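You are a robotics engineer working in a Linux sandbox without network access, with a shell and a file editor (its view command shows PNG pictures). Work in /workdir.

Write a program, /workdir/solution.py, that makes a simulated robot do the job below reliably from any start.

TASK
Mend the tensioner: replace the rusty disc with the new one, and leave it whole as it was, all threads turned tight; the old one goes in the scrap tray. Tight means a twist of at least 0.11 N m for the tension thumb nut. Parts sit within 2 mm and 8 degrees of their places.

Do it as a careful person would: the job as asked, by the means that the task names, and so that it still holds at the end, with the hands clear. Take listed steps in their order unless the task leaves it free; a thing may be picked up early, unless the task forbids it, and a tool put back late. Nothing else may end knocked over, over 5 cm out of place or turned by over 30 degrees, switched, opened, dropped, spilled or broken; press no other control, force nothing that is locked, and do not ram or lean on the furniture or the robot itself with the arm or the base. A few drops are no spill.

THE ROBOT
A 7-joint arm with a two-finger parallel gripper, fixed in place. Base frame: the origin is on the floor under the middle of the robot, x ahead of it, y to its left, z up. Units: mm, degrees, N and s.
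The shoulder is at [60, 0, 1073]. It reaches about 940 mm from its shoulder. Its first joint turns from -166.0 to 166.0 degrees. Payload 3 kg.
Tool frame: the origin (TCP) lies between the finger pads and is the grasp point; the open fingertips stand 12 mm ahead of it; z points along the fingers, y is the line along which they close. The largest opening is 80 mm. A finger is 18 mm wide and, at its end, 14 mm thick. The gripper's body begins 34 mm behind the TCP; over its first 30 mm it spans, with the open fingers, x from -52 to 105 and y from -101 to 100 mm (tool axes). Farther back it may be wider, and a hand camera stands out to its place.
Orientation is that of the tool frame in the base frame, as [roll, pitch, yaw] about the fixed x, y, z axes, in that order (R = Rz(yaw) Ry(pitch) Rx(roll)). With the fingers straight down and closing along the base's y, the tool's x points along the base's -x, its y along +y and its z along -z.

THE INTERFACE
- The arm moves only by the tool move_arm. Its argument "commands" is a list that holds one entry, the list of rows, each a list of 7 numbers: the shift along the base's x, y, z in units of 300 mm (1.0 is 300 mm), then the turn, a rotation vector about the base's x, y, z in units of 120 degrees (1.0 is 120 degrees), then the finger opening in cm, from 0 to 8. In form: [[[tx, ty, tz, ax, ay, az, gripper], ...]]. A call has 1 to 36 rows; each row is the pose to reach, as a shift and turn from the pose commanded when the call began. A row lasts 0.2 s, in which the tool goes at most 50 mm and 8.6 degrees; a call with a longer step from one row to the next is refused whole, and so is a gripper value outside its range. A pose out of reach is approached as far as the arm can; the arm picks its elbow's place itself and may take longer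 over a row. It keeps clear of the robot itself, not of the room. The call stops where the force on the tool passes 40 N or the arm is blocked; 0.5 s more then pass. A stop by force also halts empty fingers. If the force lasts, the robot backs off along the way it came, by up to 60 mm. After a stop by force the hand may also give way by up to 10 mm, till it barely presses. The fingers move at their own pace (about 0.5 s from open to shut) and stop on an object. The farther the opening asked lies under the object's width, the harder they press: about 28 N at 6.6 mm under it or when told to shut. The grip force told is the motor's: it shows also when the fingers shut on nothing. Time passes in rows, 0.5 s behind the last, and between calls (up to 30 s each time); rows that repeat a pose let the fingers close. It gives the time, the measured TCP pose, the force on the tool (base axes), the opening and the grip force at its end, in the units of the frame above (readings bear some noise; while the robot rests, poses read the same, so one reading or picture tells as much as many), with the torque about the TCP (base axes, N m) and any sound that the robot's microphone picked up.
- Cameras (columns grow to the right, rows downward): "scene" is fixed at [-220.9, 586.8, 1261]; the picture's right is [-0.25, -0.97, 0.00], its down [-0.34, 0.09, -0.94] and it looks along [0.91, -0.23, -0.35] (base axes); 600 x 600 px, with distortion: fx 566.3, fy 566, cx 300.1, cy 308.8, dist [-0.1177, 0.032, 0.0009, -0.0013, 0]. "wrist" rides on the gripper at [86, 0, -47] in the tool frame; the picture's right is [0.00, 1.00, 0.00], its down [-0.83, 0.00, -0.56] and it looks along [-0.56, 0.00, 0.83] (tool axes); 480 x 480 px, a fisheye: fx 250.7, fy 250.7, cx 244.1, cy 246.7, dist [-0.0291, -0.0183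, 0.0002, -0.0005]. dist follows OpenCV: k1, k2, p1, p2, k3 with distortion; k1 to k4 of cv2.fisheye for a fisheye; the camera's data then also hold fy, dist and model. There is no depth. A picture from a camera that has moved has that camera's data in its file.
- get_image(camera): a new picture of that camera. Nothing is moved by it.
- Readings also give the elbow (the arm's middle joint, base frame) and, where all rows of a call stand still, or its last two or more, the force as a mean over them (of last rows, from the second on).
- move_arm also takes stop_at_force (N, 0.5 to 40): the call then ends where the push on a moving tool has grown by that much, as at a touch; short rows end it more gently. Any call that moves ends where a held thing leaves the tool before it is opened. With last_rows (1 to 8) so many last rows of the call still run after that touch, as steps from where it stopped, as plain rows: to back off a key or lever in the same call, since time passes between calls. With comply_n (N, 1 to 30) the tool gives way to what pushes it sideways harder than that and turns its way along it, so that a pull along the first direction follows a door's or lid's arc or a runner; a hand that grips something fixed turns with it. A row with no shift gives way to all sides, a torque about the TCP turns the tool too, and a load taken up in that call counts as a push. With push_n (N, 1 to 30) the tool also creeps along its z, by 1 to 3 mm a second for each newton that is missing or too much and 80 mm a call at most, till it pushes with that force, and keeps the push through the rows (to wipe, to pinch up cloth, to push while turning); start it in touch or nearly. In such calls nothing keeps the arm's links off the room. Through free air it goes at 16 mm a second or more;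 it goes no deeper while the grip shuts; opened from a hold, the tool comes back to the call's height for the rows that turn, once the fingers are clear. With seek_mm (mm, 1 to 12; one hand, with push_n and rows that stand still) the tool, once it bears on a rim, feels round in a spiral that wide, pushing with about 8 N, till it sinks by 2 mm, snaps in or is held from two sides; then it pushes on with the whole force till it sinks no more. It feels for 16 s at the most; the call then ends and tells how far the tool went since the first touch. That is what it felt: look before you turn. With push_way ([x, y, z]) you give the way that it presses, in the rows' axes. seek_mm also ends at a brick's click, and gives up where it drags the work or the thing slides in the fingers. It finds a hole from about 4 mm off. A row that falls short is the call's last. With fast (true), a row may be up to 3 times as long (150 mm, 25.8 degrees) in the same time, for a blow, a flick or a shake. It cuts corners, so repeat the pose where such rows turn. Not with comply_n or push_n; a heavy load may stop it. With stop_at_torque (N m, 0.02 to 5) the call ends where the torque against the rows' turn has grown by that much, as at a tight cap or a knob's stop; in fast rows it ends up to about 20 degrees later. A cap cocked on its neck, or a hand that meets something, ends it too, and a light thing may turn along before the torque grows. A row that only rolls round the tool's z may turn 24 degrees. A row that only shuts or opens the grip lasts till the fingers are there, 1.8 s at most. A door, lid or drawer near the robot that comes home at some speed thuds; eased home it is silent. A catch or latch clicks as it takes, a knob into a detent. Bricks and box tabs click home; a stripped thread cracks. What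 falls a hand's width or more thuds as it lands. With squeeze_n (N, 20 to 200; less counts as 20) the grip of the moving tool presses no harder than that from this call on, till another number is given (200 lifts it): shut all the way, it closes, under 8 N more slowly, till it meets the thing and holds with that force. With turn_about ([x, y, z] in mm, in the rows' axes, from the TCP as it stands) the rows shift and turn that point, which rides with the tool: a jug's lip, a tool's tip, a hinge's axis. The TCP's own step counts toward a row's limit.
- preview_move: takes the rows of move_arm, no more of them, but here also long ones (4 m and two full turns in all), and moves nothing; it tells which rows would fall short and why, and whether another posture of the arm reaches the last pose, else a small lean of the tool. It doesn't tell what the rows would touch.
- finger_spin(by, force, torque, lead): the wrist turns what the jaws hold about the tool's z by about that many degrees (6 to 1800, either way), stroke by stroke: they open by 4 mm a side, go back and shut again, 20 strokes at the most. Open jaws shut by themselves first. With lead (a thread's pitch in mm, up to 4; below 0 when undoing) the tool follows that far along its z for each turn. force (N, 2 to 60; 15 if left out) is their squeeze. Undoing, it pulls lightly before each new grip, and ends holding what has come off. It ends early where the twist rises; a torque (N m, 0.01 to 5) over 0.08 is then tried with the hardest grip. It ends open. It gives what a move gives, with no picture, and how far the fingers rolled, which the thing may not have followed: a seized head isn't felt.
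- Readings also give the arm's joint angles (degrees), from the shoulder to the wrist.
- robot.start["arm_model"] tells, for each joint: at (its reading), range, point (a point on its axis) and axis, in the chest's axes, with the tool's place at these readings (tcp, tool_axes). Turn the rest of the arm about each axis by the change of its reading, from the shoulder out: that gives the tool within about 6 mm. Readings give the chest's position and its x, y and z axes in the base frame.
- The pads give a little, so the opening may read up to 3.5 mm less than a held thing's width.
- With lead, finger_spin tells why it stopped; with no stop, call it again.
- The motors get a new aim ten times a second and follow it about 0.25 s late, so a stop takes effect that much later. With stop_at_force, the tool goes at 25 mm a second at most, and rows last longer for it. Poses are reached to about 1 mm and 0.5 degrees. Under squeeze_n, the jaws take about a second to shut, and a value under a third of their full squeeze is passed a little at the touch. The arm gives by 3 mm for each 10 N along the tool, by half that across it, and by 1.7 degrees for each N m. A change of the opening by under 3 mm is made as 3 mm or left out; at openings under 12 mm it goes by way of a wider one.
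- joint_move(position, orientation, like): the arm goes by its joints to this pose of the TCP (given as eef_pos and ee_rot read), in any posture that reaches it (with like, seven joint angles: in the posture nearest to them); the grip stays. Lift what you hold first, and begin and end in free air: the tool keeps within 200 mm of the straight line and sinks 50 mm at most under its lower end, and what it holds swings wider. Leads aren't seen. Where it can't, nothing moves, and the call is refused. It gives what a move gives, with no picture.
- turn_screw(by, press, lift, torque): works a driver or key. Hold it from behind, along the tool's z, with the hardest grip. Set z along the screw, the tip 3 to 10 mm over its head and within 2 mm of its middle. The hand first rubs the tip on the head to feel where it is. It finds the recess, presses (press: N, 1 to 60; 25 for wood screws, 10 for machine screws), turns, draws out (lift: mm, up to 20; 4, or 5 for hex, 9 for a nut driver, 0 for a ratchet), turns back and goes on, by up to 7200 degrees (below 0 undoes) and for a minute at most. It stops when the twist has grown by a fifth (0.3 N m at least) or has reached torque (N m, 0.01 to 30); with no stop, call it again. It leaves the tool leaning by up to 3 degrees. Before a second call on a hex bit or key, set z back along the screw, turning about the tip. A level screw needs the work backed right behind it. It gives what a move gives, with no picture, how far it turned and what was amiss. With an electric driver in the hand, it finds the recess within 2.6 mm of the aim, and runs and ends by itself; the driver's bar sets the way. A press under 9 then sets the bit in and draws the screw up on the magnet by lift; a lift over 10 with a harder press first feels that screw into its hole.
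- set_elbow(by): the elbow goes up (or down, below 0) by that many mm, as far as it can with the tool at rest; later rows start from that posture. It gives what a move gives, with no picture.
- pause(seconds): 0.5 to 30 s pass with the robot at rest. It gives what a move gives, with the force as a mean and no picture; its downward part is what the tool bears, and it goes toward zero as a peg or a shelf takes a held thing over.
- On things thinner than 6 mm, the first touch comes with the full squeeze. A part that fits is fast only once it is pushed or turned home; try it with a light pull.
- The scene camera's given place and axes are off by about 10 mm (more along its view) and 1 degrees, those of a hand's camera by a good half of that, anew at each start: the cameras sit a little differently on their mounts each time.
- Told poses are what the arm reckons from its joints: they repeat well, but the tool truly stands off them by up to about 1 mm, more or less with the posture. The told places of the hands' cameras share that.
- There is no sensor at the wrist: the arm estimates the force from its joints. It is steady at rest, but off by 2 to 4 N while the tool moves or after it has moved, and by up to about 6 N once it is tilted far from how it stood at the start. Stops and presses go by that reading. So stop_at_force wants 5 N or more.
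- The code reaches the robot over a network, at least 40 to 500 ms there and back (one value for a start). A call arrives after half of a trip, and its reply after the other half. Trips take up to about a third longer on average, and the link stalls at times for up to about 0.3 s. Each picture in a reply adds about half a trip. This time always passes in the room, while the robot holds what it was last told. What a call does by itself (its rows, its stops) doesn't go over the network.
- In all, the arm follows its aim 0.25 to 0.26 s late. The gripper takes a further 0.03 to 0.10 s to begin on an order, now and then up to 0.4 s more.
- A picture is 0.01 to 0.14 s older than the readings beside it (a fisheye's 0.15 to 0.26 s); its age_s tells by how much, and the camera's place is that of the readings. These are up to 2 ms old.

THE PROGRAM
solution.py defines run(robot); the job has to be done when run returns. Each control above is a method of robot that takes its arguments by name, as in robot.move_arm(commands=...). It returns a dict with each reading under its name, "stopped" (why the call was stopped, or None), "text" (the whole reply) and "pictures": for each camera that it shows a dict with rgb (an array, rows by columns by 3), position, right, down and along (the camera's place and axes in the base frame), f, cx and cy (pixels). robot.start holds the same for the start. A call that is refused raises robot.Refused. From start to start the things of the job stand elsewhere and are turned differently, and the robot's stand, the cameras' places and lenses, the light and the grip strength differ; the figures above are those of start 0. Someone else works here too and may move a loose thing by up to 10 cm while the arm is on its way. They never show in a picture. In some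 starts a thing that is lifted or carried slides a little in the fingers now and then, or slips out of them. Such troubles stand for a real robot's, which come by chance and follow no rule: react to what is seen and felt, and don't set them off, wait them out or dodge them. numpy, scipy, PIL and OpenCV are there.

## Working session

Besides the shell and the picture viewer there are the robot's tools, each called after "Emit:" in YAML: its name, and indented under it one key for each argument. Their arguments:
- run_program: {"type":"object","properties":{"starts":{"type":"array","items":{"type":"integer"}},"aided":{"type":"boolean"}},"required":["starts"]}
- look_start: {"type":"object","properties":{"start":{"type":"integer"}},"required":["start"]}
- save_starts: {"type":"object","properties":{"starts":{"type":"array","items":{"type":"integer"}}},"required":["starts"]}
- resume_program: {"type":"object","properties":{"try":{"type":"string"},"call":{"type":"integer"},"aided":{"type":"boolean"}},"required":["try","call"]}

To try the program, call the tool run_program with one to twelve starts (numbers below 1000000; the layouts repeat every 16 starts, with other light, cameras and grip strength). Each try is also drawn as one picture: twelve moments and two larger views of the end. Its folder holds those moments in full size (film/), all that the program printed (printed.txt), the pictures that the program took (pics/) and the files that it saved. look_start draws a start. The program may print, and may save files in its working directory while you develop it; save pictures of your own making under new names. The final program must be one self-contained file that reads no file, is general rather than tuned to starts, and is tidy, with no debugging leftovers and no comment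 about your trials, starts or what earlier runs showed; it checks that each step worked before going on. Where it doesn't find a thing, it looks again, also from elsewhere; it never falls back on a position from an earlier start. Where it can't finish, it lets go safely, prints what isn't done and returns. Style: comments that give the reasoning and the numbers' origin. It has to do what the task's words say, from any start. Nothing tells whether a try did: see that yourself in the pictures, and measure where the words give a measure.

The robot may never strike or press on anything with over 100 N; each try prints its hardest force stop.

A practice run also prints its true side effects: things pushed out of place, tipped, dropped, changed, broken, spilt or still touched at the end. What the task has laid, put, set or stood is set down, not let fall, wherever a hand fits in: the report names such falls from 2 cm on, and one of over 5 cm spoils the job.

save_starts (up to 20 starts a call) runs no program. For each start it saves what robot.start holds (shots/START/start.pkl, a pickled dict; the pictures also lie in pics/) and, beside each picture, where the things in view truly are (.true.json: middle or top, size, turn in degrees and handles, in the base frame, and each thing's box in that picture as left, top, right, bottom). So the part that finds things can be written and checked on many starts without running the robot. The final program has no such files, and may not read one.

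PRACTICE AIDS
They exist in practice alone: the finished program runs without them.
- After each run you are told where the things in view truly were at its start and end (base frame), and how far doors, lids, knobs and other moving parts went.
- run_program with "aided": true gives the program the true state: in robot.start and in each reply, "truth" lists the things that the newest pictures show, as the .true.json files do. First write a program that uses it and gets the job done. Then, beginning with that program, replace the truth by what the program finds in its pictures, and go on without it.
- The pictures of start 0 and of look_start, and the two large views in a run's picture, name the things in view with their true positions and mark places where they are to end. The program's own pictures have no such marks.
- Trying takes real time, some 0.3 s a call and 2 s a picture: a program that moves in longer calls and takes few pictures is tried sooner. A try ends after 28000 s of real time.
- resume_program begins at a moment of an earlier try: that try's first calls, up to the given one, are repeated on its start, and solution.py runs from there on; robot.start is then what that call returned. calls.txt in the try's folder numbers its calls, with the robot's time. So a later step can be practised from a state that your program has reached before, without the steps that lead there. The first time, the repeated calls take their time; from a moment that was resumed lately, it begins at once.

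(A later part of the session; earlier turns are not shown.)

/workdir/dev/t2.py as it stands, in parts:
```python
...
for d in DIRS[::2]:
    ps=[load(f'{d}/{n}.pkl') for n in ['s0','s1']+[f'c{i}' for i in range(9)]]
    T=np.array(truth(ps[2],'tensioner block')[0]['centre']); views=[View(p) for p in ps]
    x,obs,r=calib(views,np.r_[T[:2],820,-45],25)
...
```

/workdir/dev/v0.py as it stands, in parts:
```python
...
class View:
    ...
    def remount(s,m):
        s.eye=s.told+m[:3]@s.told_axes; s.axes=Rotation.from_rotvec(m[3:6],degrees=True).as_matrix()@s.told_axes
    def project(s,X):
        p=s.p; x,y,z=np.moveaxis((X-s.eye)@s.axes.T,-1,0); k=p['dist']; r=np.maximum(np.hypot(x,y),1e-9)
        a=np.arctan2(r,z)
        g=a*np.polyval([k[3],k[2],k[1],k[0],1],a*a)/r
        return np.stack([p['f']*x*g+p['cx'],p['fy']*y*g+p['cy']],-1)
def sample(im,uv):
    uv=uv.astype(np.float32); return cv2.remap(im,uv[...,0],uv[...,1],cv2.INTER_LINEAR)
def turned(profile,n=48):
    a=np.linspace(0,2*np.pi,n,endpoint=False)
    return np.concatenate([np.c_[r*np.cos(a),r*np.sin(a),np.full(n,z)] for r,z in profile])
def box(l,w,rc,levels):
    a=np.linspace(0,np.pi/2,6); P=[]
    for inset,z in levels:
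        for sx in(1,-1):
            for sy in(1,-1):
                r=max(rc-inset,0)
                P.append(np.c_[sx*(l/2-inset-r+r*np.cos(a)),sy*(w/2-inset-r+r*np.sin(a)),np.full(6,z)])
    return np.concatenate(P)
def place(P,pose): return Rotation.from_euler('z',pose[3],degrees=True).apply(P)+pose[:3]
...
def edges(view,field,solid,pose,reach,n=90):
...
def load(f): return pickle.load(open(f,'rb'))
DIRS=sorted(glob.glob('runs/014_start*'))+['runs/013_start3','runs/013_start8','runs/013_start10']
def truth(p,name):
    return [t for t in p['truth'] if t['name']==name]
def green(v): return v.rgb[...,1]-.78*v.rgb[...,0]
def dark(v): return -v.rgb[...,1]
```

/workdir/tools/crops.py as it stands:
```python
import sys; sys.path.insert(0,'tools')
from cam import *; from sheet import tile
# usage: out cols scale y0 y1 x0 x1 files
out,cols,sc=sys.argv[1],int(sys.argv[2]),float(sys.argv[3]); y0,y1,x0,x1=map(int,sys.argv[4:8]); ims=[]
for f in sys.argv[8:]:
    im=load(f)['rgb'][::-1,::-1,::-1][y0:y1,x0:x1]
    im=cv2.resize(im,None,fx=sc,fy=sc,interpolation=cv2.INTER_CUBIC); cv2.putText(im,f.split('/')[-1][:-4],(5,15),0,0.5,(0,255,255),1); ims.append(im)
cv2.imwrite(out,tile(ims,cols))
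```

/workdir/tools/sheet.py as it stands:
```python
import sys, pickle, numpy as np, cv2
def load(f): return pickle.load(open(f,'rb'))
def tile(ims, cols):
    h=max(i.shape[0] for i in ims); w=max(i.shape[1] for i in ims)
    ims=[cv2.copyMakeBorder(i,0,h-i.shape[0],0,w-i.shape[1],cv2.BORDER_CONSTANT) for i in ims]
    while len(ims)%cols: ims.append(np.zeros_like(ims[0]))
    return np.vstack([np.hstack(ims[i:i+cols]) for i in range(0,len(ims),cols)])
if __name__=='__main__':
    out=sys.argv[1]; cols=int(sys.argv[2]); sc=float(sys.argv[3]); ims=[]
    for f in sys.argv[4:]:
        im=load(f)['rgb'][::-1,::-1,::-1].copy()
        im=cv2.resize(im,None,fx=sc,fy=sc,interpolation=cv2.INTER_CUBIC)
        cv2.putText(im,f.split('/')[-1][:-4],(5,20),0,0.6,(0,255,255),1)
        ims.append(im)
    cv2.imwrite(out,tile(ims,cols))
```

View /workdir/view/a.png

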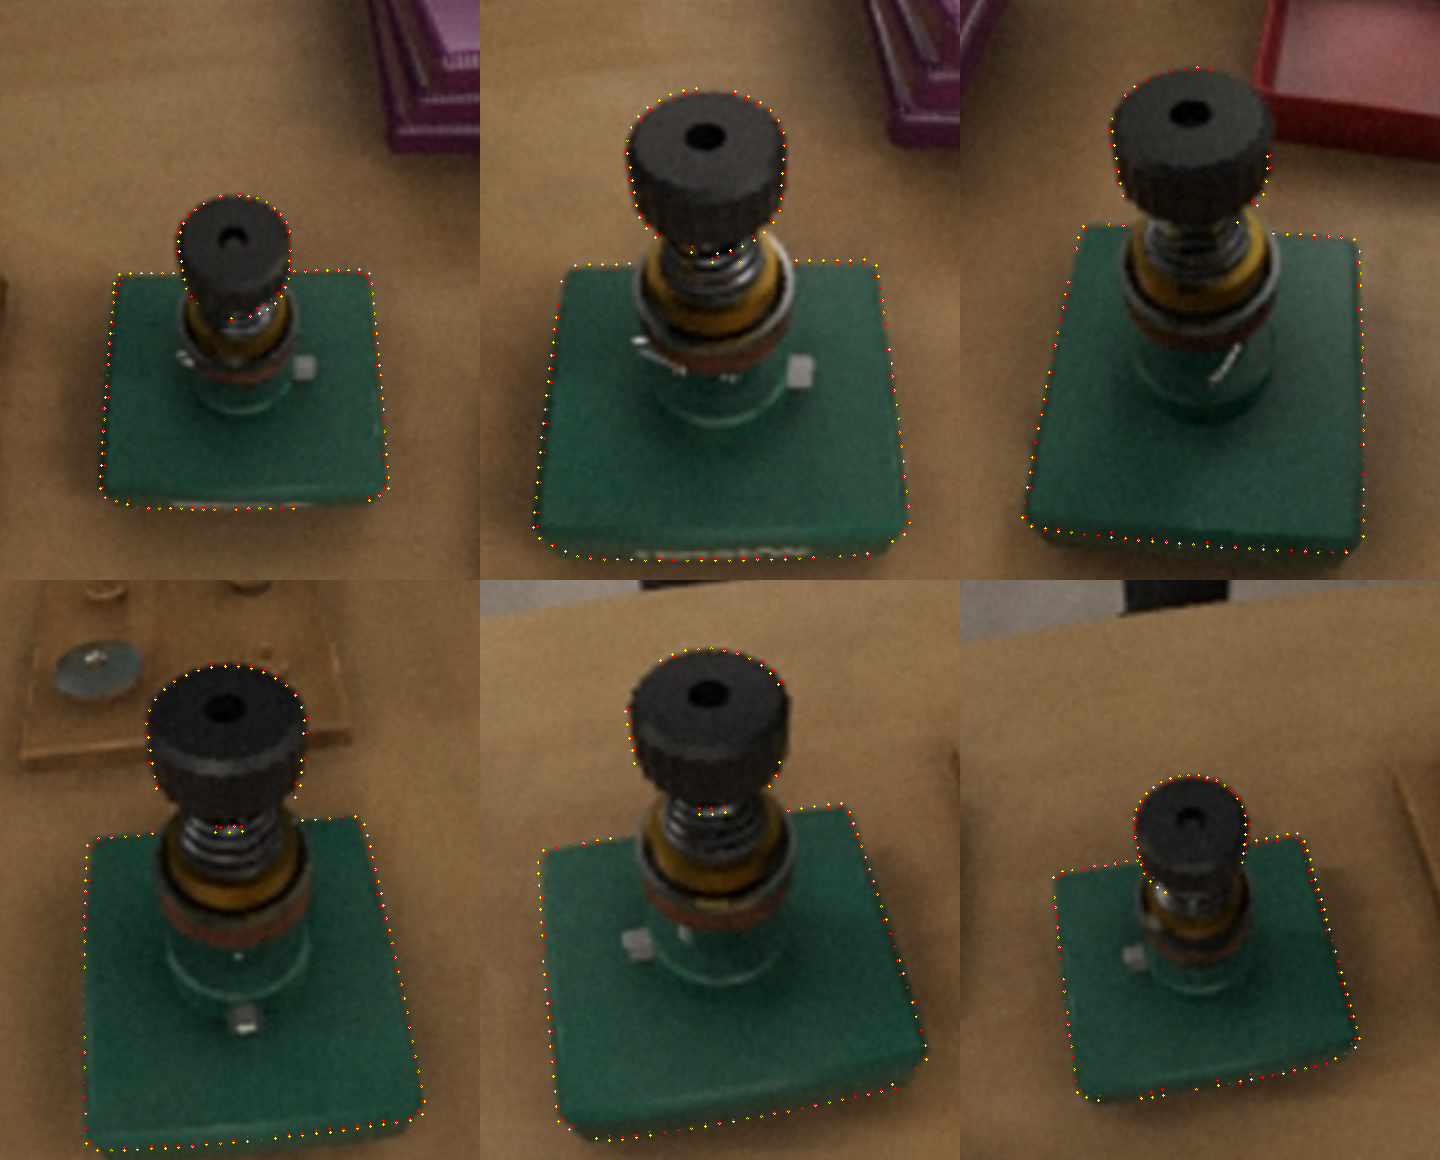

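```bash
cd /workdir; cat > dev/cal.py <<'E'
import sys; sys.path.insert(0,'dev'); sys.path.insert(0,'tools')
from v0 import *
np.set_printoptions(precision=2,suppress=True,linewidth=200)
NUT=turned([(12.4,96),(12.4,109.8),(11.2,111)])
BLK=box(90.2,80.6,3,[(0,0),(0,22.5),(.4,23.6),(1.5,24)])
def calib(views,pose):
    x=np.r_[np.zeros(6),pose]
    for reach in (24,12,6,3,2):
        obs=[]
        for v in views:
            v.remount(x[:6]); P,m,n=edges(v,green(v),BLK,x[6:10],reach); k=P[:,2]>20; obs.append((v,P[k],m[k],n[k]))
            if reach<=8: obs.append((v,*edges(v,dark(v),NUT,x[6:10],reach,60)))
        def res(x,split=False):
            for v in views: v.remount(x[:6])
            r=[np.sum((v.project(place(P,x[6:10]))-m)*n,1) for v,P,m,n in obs]
            if split: return r
            return np.concatenate(r+[x[:3]/30,x[3:6]/3,[(x[8]-820)*30]])
        x=least_squares(res,x,loss='cauchy',f_scale=reach/4,max_nfev=15).x
    return x,res(x,True)
if __name__=='__main__':
    out={}
    for d in DIRS:
        ps=[load(f'{d}/{n}.pkl') for n in ['s0','s1']+[f'c{i}' for i in range(9)]]
        T=np.array(truth(ps[2],'tensioner block')[0]['centre']); views=[View(p) for p in ps]
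        x,r=calib(views,np.r_[T[:2],820,-45]); out[d]=x
        x2,r2=calib([views[i] for i in (0,2,3,4,5,6)],np.r_[T[:2],820,-45])
        print(d[5:],x[:6],x[6:8]-T[:2],x[9].round(1),'rms',np.array([1.48*np.median(np.abs(np.concatenate(r[k::2]))) for k in(0,1)]),x2-x)
    pickle.dump(out,open('dev/cal.pkl','wb'))
E
export OMP_NUM_THREADS=1 OPENBLAS_NUM_THREADS=1; time python3 dev/cal.py
cat > dev/t3.py <<'E'
import sys; sys.path.insert(0,'dev'); sys.path.insert(0,'tools')
from v0 import *
from sheet import tile
U=np.array([1,-1,0])/2**.5; V=np.array([1,1,0])/2**.5
cal=load('dev/cal.pkl'); ims=[]
for d in [DIRS[i] for i in (0,3,10,14)]:
    x=cal[d]; v=View(load(d+'/s0.pkl')); v.remount(x[:6])
    a=np.arange(-400,400,1.5); b=np.arange(250,-250,-1.5)
    X=x[6:9]+a[None,:,None]*U+b[:,None,None]*V
    im=sample(v.rgb,v.project(X)); L=np.log(im+6); c=np.stack([L[...,0]-L[...,1],L[...,2]-L[...,1]],-1)
    near=(np.abs(a)[None]<130)&(np.abs(b)[:,None]<130); w=np.median(c[near],0); print(w,np.median(im[near],0))
    F=np.linalg.norm(cv2.GaussianBlur(c,(0,0),1)-w,axis=-1)
    G=cv2.GaussianBlur(L[...,1],(0,0),1); E=np.abs(G-cv2.GaussianBlur(G,(0,0),3))
    g=lambda z:cv2.applyColorMap(np.clip(z*255,0,255).astype(np.uint8),cv2.COLORMAP_JET)
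    ims+=[im[...,::-1].astype(np.uint8),g(F/.4),g(E/.06)]
cv2.imwrite('view/a.png',tile(ims,3))
E
python3 dev/t3.py
```

```text
014_start1 [-5.04  0.86 -6.52  0.94 -0.78 -0.5 ] [-0.38 -0.11] -44.4 rms [0.56 0.97] [-0.06 -0.74 -1.04  0.13  0.06 -0.43 -0.23 -0.17  0.   -0.36]
014_start11 [ 2.42 -5.39  3.76  0.52  0.53 -1.2 ] [ 1.73 -0.6 ] -45.3 rms [0.58 1.08] [ 0.21 -0.08 -0.5   0.    0.17 -0.66 -0.12 -0.05 -0.   -0.7 ]
014_start12 [-3.35  3.61  2.44  0.75 -0.6   0.4 ] [-0.3  -0.05] -44.9 rms [0.53 1.01] [ 0.17 -0.39 -0.63  0.13  0.22 -0.87 -0.14  0.02  0.   -0.86]
014_start13 [-1.68 -4.02 -4.9   0.01 -0.79  0.47] [0.81 0.19] -44.8 rms [0.49 0.88] [ 0.02 -0.79 -0.7   0.19  0.09 -0.61 -0.2   0.01  0.   -0.64]
014_start14 [-5.21 -2.04 -2.28  0.41  0.31 -0.54] [-0.67  0.3 ] -45.2 rms [0.5  0.87] [-0.1  -0.24 -0.8  -0.    0.01 -0.27 -0.02 -0.04  0.   -0.16]
014_start15 [-0.26 -4.85 -0.19  0.7  -0.3  -0.07] [ 0.03 -0.57] -44.9 rms [0.65 0.9 ] [-0.11 -0.81 -0.51  0.19  0.08 -0.75 -0.27  0.03  0.   -0.78]
014_start2 [ -1.62  -6.91 -16.33   0.46  -0.03  -0.24] [-0.01 -0.97] -45.1 rms [0.53 0.84] [ 0.28 -0.7  -0.59  0.16  0.12 -0.49 -0.02 -0.09 -0.   -0.45]
014_start4 [ -0.99 -15.3   -5.85   0.75  -0.19  -0.14] [ 0.73 -0.81] -44.8 rms [0.65 1.14] [ 0.71 -0.56 -0.27  0.14  0.26 -1.05 -0.02  0.02  0.   -1.14]
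014_start5 [ 0.09 -2.82 -9.62  0.53 -0.32 -0.12] [-0.82 -0.18] -44.7 rms [0.67 0.85] [-0.26 -1.38 -1.39  0.35  0.06 -0.8  -0.11 -0.03  0.   -0.79]
014_start6 [-1.52 -2.72  4.49  0.54 -0.01  0.6 ] [-1.18  0.73] -44.7 rms [0.48 0.98] [ 0.24 -0.54 -0.67  0.14  0.2  -0.89 -0.02 -0.05  0.   -0.89]
014_start7 [-3.55 -7.59 15.39  0.32  0.62  0.74] [-0.63 -0.44] -44.6 rms [0.44 1.02] [ 0.54 -0.58 -0.26  0.19  0.28 -1.04  0.05  0.05  0.   -1.08]
014_start9 [-0.61 -2.7  -2.75  0.78  0.22 -0.32] [ 0.16 -0.56] -45.1 rms [0.54 0.93] [ 0.04 -0.72 -0.82  0.17  0.11 -0.6  -0.08 -0.05  0.   -0.6 ]
013_start3 [ -3.34  -9.07 -16.95   0.91  -0.38   0.25] [-0.42  0.96] -45.0 rms [0.51 0.97] [ 0.41 -0.15 -0.43  0.01  0.19 -0.69  0.07 -0.13 -0.   -0.67]
013_start8 [-5.95 -1.34  0.95  0.69 -0.59 -0.17] [ 0.15 -0.48] -45.0 rms [0.46 0.92] [ 0.54 -0.47 -0.7   0.12  0.25 -0.6   0.02 -0.11 -0.   -0.7 ]
013_start10 [ 2.73 -0.56 -6.21  0.74  0.27 -0.18] [-0.34 -2.16] -44.8 rms [0.65 0.87] [ 0.7  -0.44 -0.23  0.14  0.28 -0.65  0.05 -0.01  0.   -0.67]
[ 0.25744247 -0.3889141 ] [111.03978   83.17417   55.244957]
[ 0.27963877 -0.3771901 ] [135.99307 100.01307  67.37276]
[ 0.3135085  -0.42013693] [117.54322   81.329285  53.06498 ]
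[ 0.2223301  -0.36692286] [133.41357 103.14822  70.13294]
real	1m3.153s
user	0m57.560s
sys	0m0.515s
```

View /workdir/view/a.png

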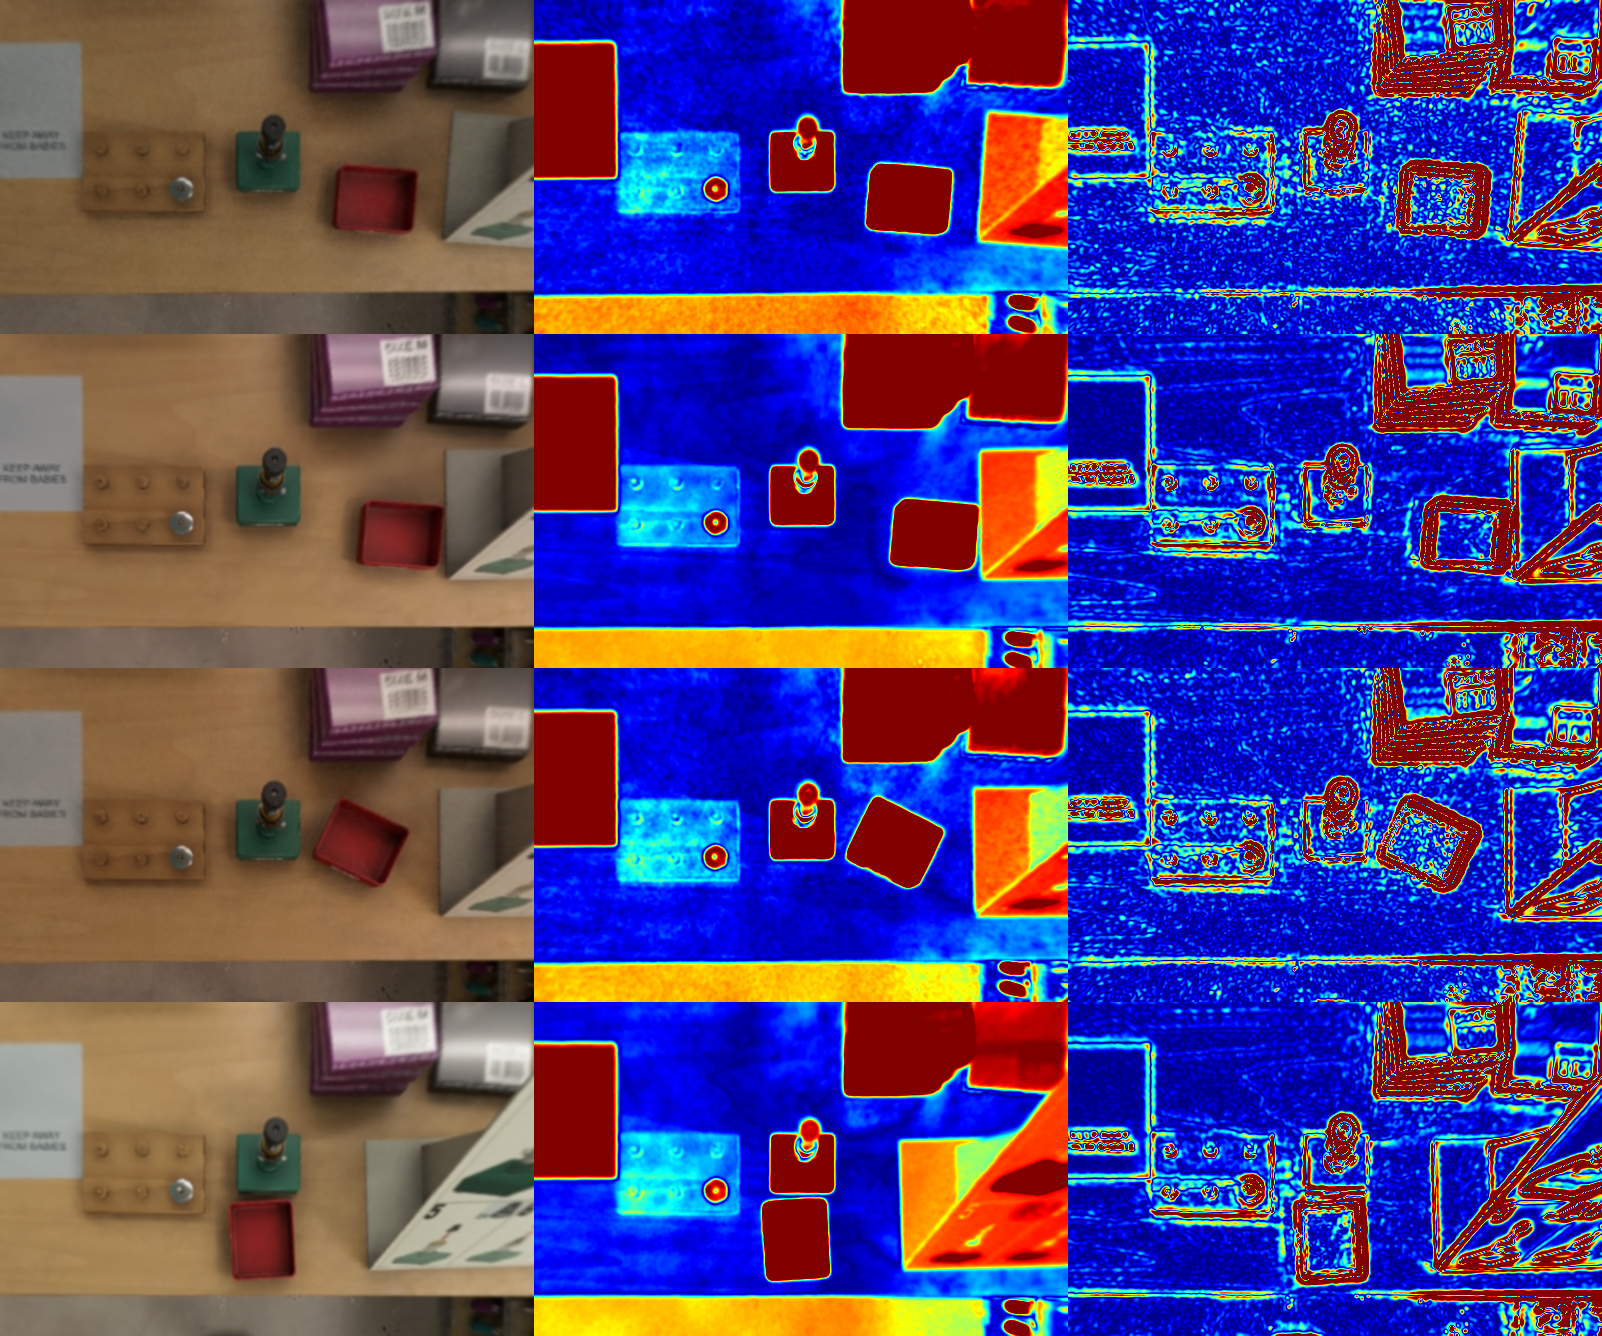

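```bash
cd /workdir; cat > dev/t4.py <<'E'
import sys; sys.path.insert(0,'dev'); sys.path.insert(0,'tools')
from cal import *
cal=load('dev/cal.pkl')
def run(d,free):
    ps=[load(f'{d}/{n}.pkl') for n in ['s0','s1']+[f'c{i}' for i in range(9)]]; views=[View(p) for p in ps]; p0=dict(ps[0])
    # extra: f, cx, cy, nutz, biasB, biasN, blockz, nutx, nuty
    x=np.r_[cal[d],np.zeros(9)]; w=np.where(free,.01,100)
    def setv(x):
        for v in views: v.remount(x[:6]); v.p['f']=v.p['fy']=p0['f']+x[10]; v.p['cx']=p0['cx']+x[11]; v.p['cy']=p0['cy']+x[12]
    pose=lambda x,k: x[6:10]+(np.r_[x[17],x[18],x[13],0] if k else np.r_[0,0,x[16],0])
    for reach in (4,3,2):
        obs=[]; setv(x)
        for v in views:
            P,m,n=edges(v,green(v),BLK,pose(x,0),reach); k=P[:,2]>20; obs.append((v,0,P[k],m[k],n[k]))
            P,m,n=edges(v,dark(v),NUT,pose(x,1),reach,60); obs.append((v,1,P,m,n))
        def res(x,split=False):
            setv(x)
            r=[np.sum((v.project(place(P,pose(x,k)))-m)*n,1)-x[14+k] for v,k,P,m,n in obs]
            if split: return r
            return np.concatenate(r+[x[:3]/30,x[3:6]/3,[(x[8]-820)*30],x[10:]*w])
        x=least_squares(res,x,loss='soft_l1',f_scale=.5,max_nfev=15).x
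    r=res(x,True)
    print(d[5:],x[:6],x[9].round(1),x[10:],'rms',np.array([1.48*np.median(np.abs(np.concatenate(r[k::2]))) for k in(0,1)]))
    if free[0] and d==DIRS[0] or not free[0] and d==DIRS[0]:
        for (v,k,P,m,n),e in zip(obs,r):
            A=np.c_[n,np.ones(len(n))]; s=least_squares(lambda s:A@s-e,np.zeros(3),loss='soft_l1',f_scale=.3).x
            print('   ',k,np.round(v.p['eef_pos']),v.p['ee_rot'],s,round(1.48*np.median(np.abs(A@s-e)),2),len(e))
for free in ([0,0,0,1,1,1,0,0,0],[1,1,1,1,1,1,0,1,1]):
    for d in DIRS[:8:2]: run(d,free)
E
export OMP_NUM_THREADS=1 OPENBLAS_NUM_THREADS=1; time python3 dev/t4.py
```

```text
014_start1 [-4.99  2.08 -4.86  0.56 -0.76 -0.64] -44.5 [ 0.    0.    0.    0.39  0.68  0.23 -0.   -0.    0.  ] rms [0.45 0.95]
    0 [ 583.  485. 1149.] [179.8, 0.1, -134.9] [ 0.21 -0.03  0.02] 0.2 55
    1 [ 583.  485. 1149.] [179.8, 0.1, -134.9] [-0.16 -0.01 -0.17] 0.33 56
    0 [ 519.  577. 1050.] [-180.0, 0.0, -135.0] [ 0.76 -0.83  0.78] 0.22 28
    1 [ 519.  577. 1050.] [-180.0, 0.0, -135.0] [ 0.81 -1.44 -0.61] 0.45 35
    0 [ 647.  506. 1020.] [-180.0, 0.0, -135.0] [ 0.08  0.11 -0.02] 0.33 53
    1 [ 647.  506. 1020.] [-180.0, 0.0, -135.0] [-0.39  0.25 -0.23] 0.57 53
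    0 [647. 506. 960.] [-180.0, 0.0, -135.0] [0.34 0.22 0.22] 0.37 52
    1 [647. 506. 960.] [-180.0, 0.0, -135.0] [ 0.21  1.27 -0.09] 1.3 49
    0 [647. 506. 960.] [179.8, 0.0, 140.2] [-0.15 -0.21 -0.11] 0.41 53
    1 [647. 506. 960.] [179.8, 0.0, 140.2] [-0.56 -0.    0.38] 0.83 36
    0 [647. 506. 960.] [-179.9, -0.2, -50.1] [-0.29 -0.37 -0.19] 0.36 58
    1 [647. 506. 960.] [-179.9, -0.2, -50.1] [-0.03 -0.47 -0.  ] 0.67 54
    0 [647. 506. 960.] [-180.0, -0.2, 35.2] [-0.02 -0.15  0.19] 0.34 52
    1 [647. 506. 960.] [-180.0, -0.2, 35.2] [0.87 0.03 0.35] 0.67 41
    0 [ 647.  506. 1021.] [-179.9, -0.2, 35.2] [-0.65  0.06  0.03] 0.31 53
    1 [ 647.  506. 1021.] [-179.9, -0.2, 35.2] [ 0.44  0.65 -0.2 ] 0.34 52
    0 [598. 513. 976.] [180.0, -0.1, -50.1] [-0.06  0.36  0.12] 0.27 49
    1 [598. 513. 976.] [180.0, -0.1, -50.1] [-0.09  0.16  0.14] 0.87 48
    0 [598. 541. 975.] [179.8, 0.1, -135.2] [ 1.26 -1.4   1.32] 0.28 35
    1 [598. 541. 975.] [179.8, 0.1, -135.2] [ 0.51 -1.38 -0.75] 0.8 31
    0 [605. 464. 975.] [179.9, 0.0, -135.1] [ 0.2   0.13 -0.03] 0.27 49
    1 [605. 464. 975.] [179.9, 0.0, -135.1] [-0.19  0.41 -0.03] 0.9 49
014_start12 [-3.39  5.    4.19  0.31 -0.59  0.29] -44.9 [ 0.    0.    0.    0.21  0.7   0.   -0.   -0.    0.  ] rms [0.43 0.88]
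014_start14 [-5.1  -0.69 -1.19  0.06  0.35 -0.64] -45.2 [ 0.    0.    0.    0.63  0.47  0.08  0.   -0.    0.  ] rms [0.45 0.89]
014_start2 [ -1.52  -5.41 -15.16   0.08   0.    -0.29] -45.1 [-0.    0.   -0.    0.47  0.52 -0.01  0.   -0.    0.  ] rms [0.41 0.79]
014_start1 [-4.86  2.29 -5.    1.35 -1.22 -0.56] -44.4 [ 0.86  2.17  3.91  0.03  0.87  0.17 -0.   -0.29  0.41] rms [0.43 0.94]
    0 [ 583.  485. 1149.] [179.8, 0.1, -134.9] [ 0.15  0.05 -0.08] 0.25 55
    1 [ 583.  485. 1149.] [179.8, 0.1, -134.9] [ 0.03  0.08 -0.07] 0.3 56
    0 [ 519.  577. 1050.] [-180.0, 0.0, -135.0] [ 0.18 -0.47  0.49] 0.19 28
    1 [ 519.  577. 1050.] [-180.0, 0.0, -135.0] [ 0.89 -1.3  -0.57] 0.42 36
    0 [ 647.  506. 1020.] [-180.0, 0.0, -135.0] [ 0.    0.03 -0.04] 0.39 52
    1 [ 647.  506. 1020.] [-180.0, 0.0, -135.0] [-0.02  0.23 -0.23] 0.56 53
    0 [647. 506. 960.] [-180.0, 0.0, -135.0] [0.14 0.19 0.22] 0.31 51
    1 [647. 506. 960.] [-180.0, 0.0, -135.0] [0.45 1.02 0.09] 0.93 51
    0 [647. 506. 960.] [179.8, 0.0, 140.2] [-0.14 -0.08 -0.14] 0.37 53
    1 [647. 506. 960.] [179.8, 0.0, 140.2] [-0.13  0.53 -0.67] 0.39 32
    0 [647. 506. 960.] [-179.9, -0.2, -50.1] [-0.22 -0.47 -0.21] 0.34 58
    1 [647. 506. 960.] [-179.9, -0.2, -50.1] [-0.24 -0.39  0.05] 0.67 54
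    0 [647. 506. 960.] [-180.0, -0.2, 35.2] [ 0.26 -0.16  0.17] 0.39 51
    1 [647. 506. 960.] [-180.0, -0.2, 35.2] [0.6  0.1  0.06] 0.74 49
    0 [ 647.  506. 1021.] [-179.9, -0.2, 35.2] [-0.33  0.03  0.02] 0.3 53
    1 [ 647.  506. 1021.] [-179.9, -0.2, 35.2] [-0.03  0.59 -0.18] 0.41 51
    0 [598. 513. 976.] [180.0, -0.1, -50.1] [-0.   -0.    0.11] 0.31 49
    1 [598. 513. 976.] [180.0, -0.1, -50.1] [-0.25  0.4   0.09] 0.84 48
    0 [598. 541. 975.] [179.8, 0.1, -135.2] [ 0.87 -1.47  1.31] 0.28 33
    1 [598. 541. 975.] [179.8, 0.1, -135.2] [ 1.   -2.08 -0.81] 0.8 31
    0 [605. 464. 975.] [179.9, 0.0, -135.1] [-0.02  0.36 -0.11] 0.35 48
    1 [605. 464. 975.] [179.9, 0.0, -135.1] [0.03 0.19 0.29] 0.82 52
014_start12 [-3.42  5.21  4.32  1.17 -0.38  0.4 ] -44.8 [-0.01 -1.01  4.07  0.07  0.78 -0.05 -0.   -0.23  0.3 ] rms [0.32 0.8 ]
014_start14 [-4.83 -0.56 -2.36  0.01 -0.43 -0.63] -45.2 [ 2.21  3.71  0.15  0.39  0.67  0.03  0.   -0.25  0.25] rms [0.44 0.85]
014_start2 [ -1.53  -5.45 -14.35  -0.14  -0.25  -0.29] -45.1 [-0.79  1.04 -0.95  0.26  0.55  0.01  0.   -0.08  0.19] rms [0.36 0.76]
real	0m20.227s
user	0m18.677s
sys	0m0.422s
```

```bash
cd /workdir; cat > dev/t5.py <<'E'
import sys; sys.path.insert(0,'dev'); sys.path.insert(0,'tools')
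from cal import *
from multiprocessing import Pool
cal=load('dev/cal.pkl')
def rbox(H,rb,rc): return box(90,80,rc,[(0,0)]+[(rb*(1-np.cos(a)),H-rb+rb*np.sin(a)) for a in np.linspace(0,np.pi/2,4)])
def run(d,BLK,NUT):
    ps=[load(f'{d}/{n}.pkl') for n in ['s0','s1']+[f'c{i}' for i in range(9)]]; views=[View(p) for p in ps]
    x=np.r_[cal[d],0,0]
    for reach in (4,3,2.5):
        obs=[]
        for v in views:
            v.remount(x[:6])
            P,m,n=edges(v,green(v),BLK,x[6:10],reach); k=P[:,2]>15; obs.append((v,0,P[k],m[k],n[k]))
            P,m,n=edges(v,dark(v),NUT,x[6:10],reach,60); obs.append((v,1,P,m,n))
        def res(x,split=False):
            for v in views: v.remount(x[:6])
            r=[np.sum((v.project(place(P,x[6:10]))-m)*n,1)-x[10+k] for v,k,P,m,n in obs]
            if split: return r
            return np.concatenate(r+[x[:3]/30,x[3:6]/3,[(x[8]-820)*30]])
        x=least_squares(res,x,loss='soft_l1',f_scale=.5,max_nfev=10).x
    r=res(x,True)
    return x,[1.48*np.median(np.abs(np.concatenate(r[k::2]))) for k in(0,1)],obs,r
def job(a):
    H,rb,rc,nr,c0,c1,nb=a
    o=[run(d,rbox(H,rb,rc),turned([(nr-c0,nb),(nr,nb+c0),(nr,111-c1),(nr-c1,111)]))[:2] for d in DIRS[:6:2]]
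    return a,np.mean([r for x,r in o],0),np.mean([x for x,r in o],0)[[0,1,2,3,4,5,9,10,11]]
if __name__=='__main__':
    A=[(24,1.5,3,12.4,0,1.2,96),(24,3,3,12.4,1,1.2,96),(25,3,3,12.4,2,1.2,96),(24,4,4,12.6,2,1.5,96),(25,5,5,12.6,3,1.5,96),(23,2,2,12.6,1.5,1.5,98),(22,2,2,12.6,1.5,1.5,97)]
    for r in Pool(2).imap(job,A): print(*r)
    import matplotlib
E
export OMP_NUM_THREADS=1 OPENBLAS_NUM_THREADS=1; time python3 dev/t5.py; python3 tools/crops.py view/a.png 4 4 110 220 190 290 runs/014_start1/{nut_at,nut_up,closed,c1}.pkl runs/014_start12/{nut_at,nut_up,nut_post,nut_over}.pkl
```

```text
(24, 1.5, 3, 12.4, 0, 1.2, 96) [0.5  0.96] [ -4.45   1.86  -0.29   0.32  -0.32  -0.3  -44.83   0.58   0.12]
(24, 3, 3, 12.4, 1, 1.2, 96) [0.48 0.85] [ -4.45   2.09  -0.33   0.26  -0.33  -0.32 -44.85   0.15  -0.03]
(25, 3, 3, 12.4, 2, 1.2, 96) [0.49 0.69] [ -4.43   2.21  -0.53   0.3   -0.32  -0.3  -44.83   0.36  -0.28]
(24, 4, 4, 12.6, 2, 1.5, 96) [0.58 0.65] [ -4.44   2.24  -0.36   0.23  -0.33  -0.29 -44.82  -0.17  -0.05]
(25, 5, 5, 12.6, 3, 1.5, 96) [0.47 0.5 ] [ -4.43   2.41  -0.56   0.24  -0.33  -0.27 -44.82  -0.26  -0.3 ]
(23, 2, 2, 12.6, 1.5, 1.5, 98) [0.7  0.54] [ -4.45   2.6   -0.76   0.2   -0.34  -0.26 -44.81  -0.07  -0.43]
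(22, 2, 2, 12.6, 1.5, 1.5, 97) [0.72 0.54] [ -4.45   2.48  -0.53   0.17  -0.34  -0.29 -44.83  -0.27  -0.19]Traceback (most recent call last):
  File "/workdir/dev/t5.py", line 30, in <module>
    import matplotlib
ModuleNotFoundError: No module named 'matplotlib'

real	0m19.525s
user	0m31.238s
sys	0m0.982s
```

View /workdir/view/a.png

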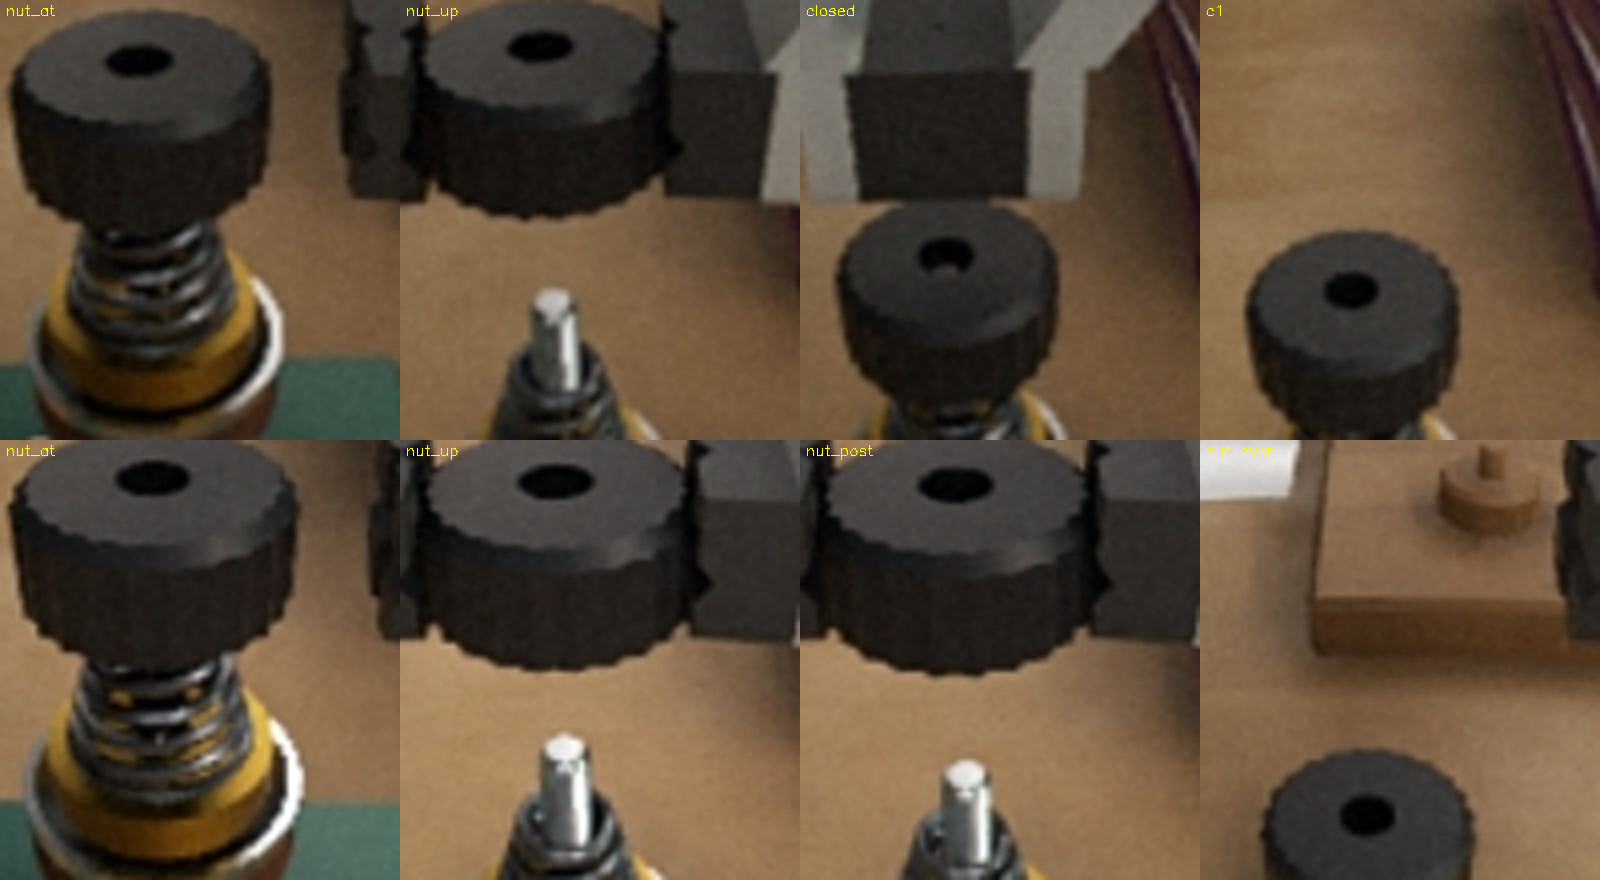

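```bash
cd /workdir; python3 - <<'E'
import re
s=open('dev/t5.py').read()
s=s[:s.index("    A=[")]+"""    A=[(24.5,3,3,12.8,0,1.5,99),(25,3.5,3.5,12.8,0,1.2,100),(25,4,4,12.8,0,1.8,99),(26,4,4,12.8,0,2.2,99),(26,5,5,13,0,2,100),(24,3,5,12.8,0,1.5,98),(24,2.5,2.5,12.8,0,1.5,100)]
    for r in Pool(2).imap(job,A): print(*r)
"""
open('dev/t5.py','w').write(s)
E
export OMP_NUM_THREADS=1 OPENBLAS_NUM_THREADS=1; python3 dev/t5.py
```

```text
(24.5, 3, 3, 12.8, 0, 1.5, 99) [0.48 0.54] [ -4.45   2.37  -0.7    0.26  -0.34  -0.24 -44.78   0.15  -0.04]
(25, 3.5, 3.5, 12.8, 0, 1.2, 100) [0.57 0.5 ] [ -4.45   2.71  -1.06   0.24  -0.34  -0.24 -44.78   0.02  -0.2 ]
(25, 4, 4, 12.8, 0, 1.8, 99) [0.53 0.46] [ -4.44   2.23  -0.51   0.28  -0.34  -0.25 -44.79   0.08  -0.11]
(26, 4, 4, 12.8, 0, 2.2, 99) [0.54 0.47] [ -4.43   1.9   -0.31   0.37  -0.33  -0.23 -44.79   0.44  -0.21]
(26, 5, 5, 13, 0, 2, 100) [0.53 0.45] [ -4.42   2.26  -0.69   0.31  -0.33  -0.23 -44.79   0.01  -0.11]
(24, 3, 5, 12.8, 0, 1.5, 98) [0.56 0.62] [ -4.45   2.17  -0.41   0.26  -0.33  -0.27 -44.82   0.04   0.21]
(24, 2.5, 2.5, 12.8, 0, 1.5, 100) [0.56 0.43] [ -4.46   2.63  -0.94   0.23  -0.35  -0.23 -44.76   0.04  -0.28]
```

```bash
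cd /workdir; python3 -c "
import pickle
s=pickle.load(open('shots/1/start.pkl','rb')); m=s['arm_model']; print(m); print(s['joint angles'],s['ee_rot'],s['chest position']); print(s['text'][:900])
"; grep -h -i -E "stopped|text" runs/0{0,1}[0-9]_start0/printed.txt | sed -E 's/.*(stop(ped)?)/\1/' | cut -c1-260 | sort | uniq -c | sort -rn | head -14
```

```text
{'at': [14.12, -26.39, 2.27, 129.33, 1.15, 76.99, 15.86], 'range': [[-164.0, 164.0], [-99.0, 99.0], [-164.0, 164.0], [6.0, 174.0], [-164.0, 164.0], [-33.0, 179.0], [-209.0, 119.0]], 'point': [[60.0, 0.0, 0.0], [60.0, 0.0, 0.0], [-76.2, -34.3, 283.1], [-5.4, -13.1, 319.7], [371.9, 96.1, 314.0], [371.9, 96.1, 314.0], [456.5, 120.4, 207.1]], 'axis': [[0.0, 0.0, 1.0], [-0.244, 0.9698, 0.0], [-0.431, -0.1084, 0.8958], [-0.2782, 0.9604, -0.0176], [0.9371, 0.2673, -0.2243], [-0.2739, 0.9618, 0.0019], [0.0004, 0.0021, -1.0]], 'slides': [False, False, False, False, False, False, False], 'tcp': [456.6, 120.6, 107.1], 'tool_axes': [[-1.0, -0.0005, -0.0004], [-0.0005, 1.0, 0.0021], [0.0004, 0.0021, -1.0]]}
[14.1, -26.4, 2.3, 129.3, 1.1, 77.0, 15.9] [179.9, 0.0, -180.0] [-0.1, 0.1, 1073.0]
clock: 0.0
eef_pos: [456.7, 120.6, 1180.2]
ee_rot: [179.9, 0.0, -180.0]
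wrist_force: [0.0, 0.0, 0.0]
ft_torque: [0.0, 0.0, 0.0]
gripper_width: 80.0
finger_force: 0.0
joint angles: [14.1, -26.4, 2.3, 129.3, 1.1, 77.0, 15.9]
elbow: [-5.0, -13.3, 1392.9]
chest position: [-0.1, 0.1, 1073.0]
chest axes: [[1.0, 0.0, 0.0], [0.0, 1.0, 0.0], [0.0, 0.0, 1.0]]
     10 stopped in row 3: it sank and bears again, or is held from two sides; the commanded pose is now the measured one
      6 stopped in row 7: the force on the tool changed by as much as was asked; the commanded pose now lies on the row's line, as far along as the tool got
      4 stopped in row 7: the force on
      4 stopped in row 6: the force on the tool changed by as much as was asked; the commanded pose now lies on the row's line, as far along as the tool got
      3 stopped in row 9: the force on
      3 stopped in row 8: the force on
      2 stopped in row 8: the force on the tool changed by as much as was asked; the commanded pose now lies on the row's line, as far along as the tool got
      2 stopped in row 3: the torque grew by the amount asked; the commanded pose is now the measured one
      2 stopped in row 11: the force on the tool changed by as much as was asked; the commanded pose now lies on the row's line, as far along as the tool got
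      1 stopped: the twist at the wrist rose to the torque asked for
      1 stopped: it has come off its thread and is still held
      1 stopped', 'text', 'clock', 'eef_pos', 'ee_rot', 'wrist_force', 'ft_torque', 'gripper_width', 'finger_force', 'joint angles', 'elbow', "joints allow a turn about the tool's z of", 'chest position', 'chest axes', 'truth', 'pictures'] [] 3.4995033740997314
      1 stopped in row 2: the torque grew by the amount asked; the commanded pose is now the measured one
      1 stopped in row 14: the force o
```

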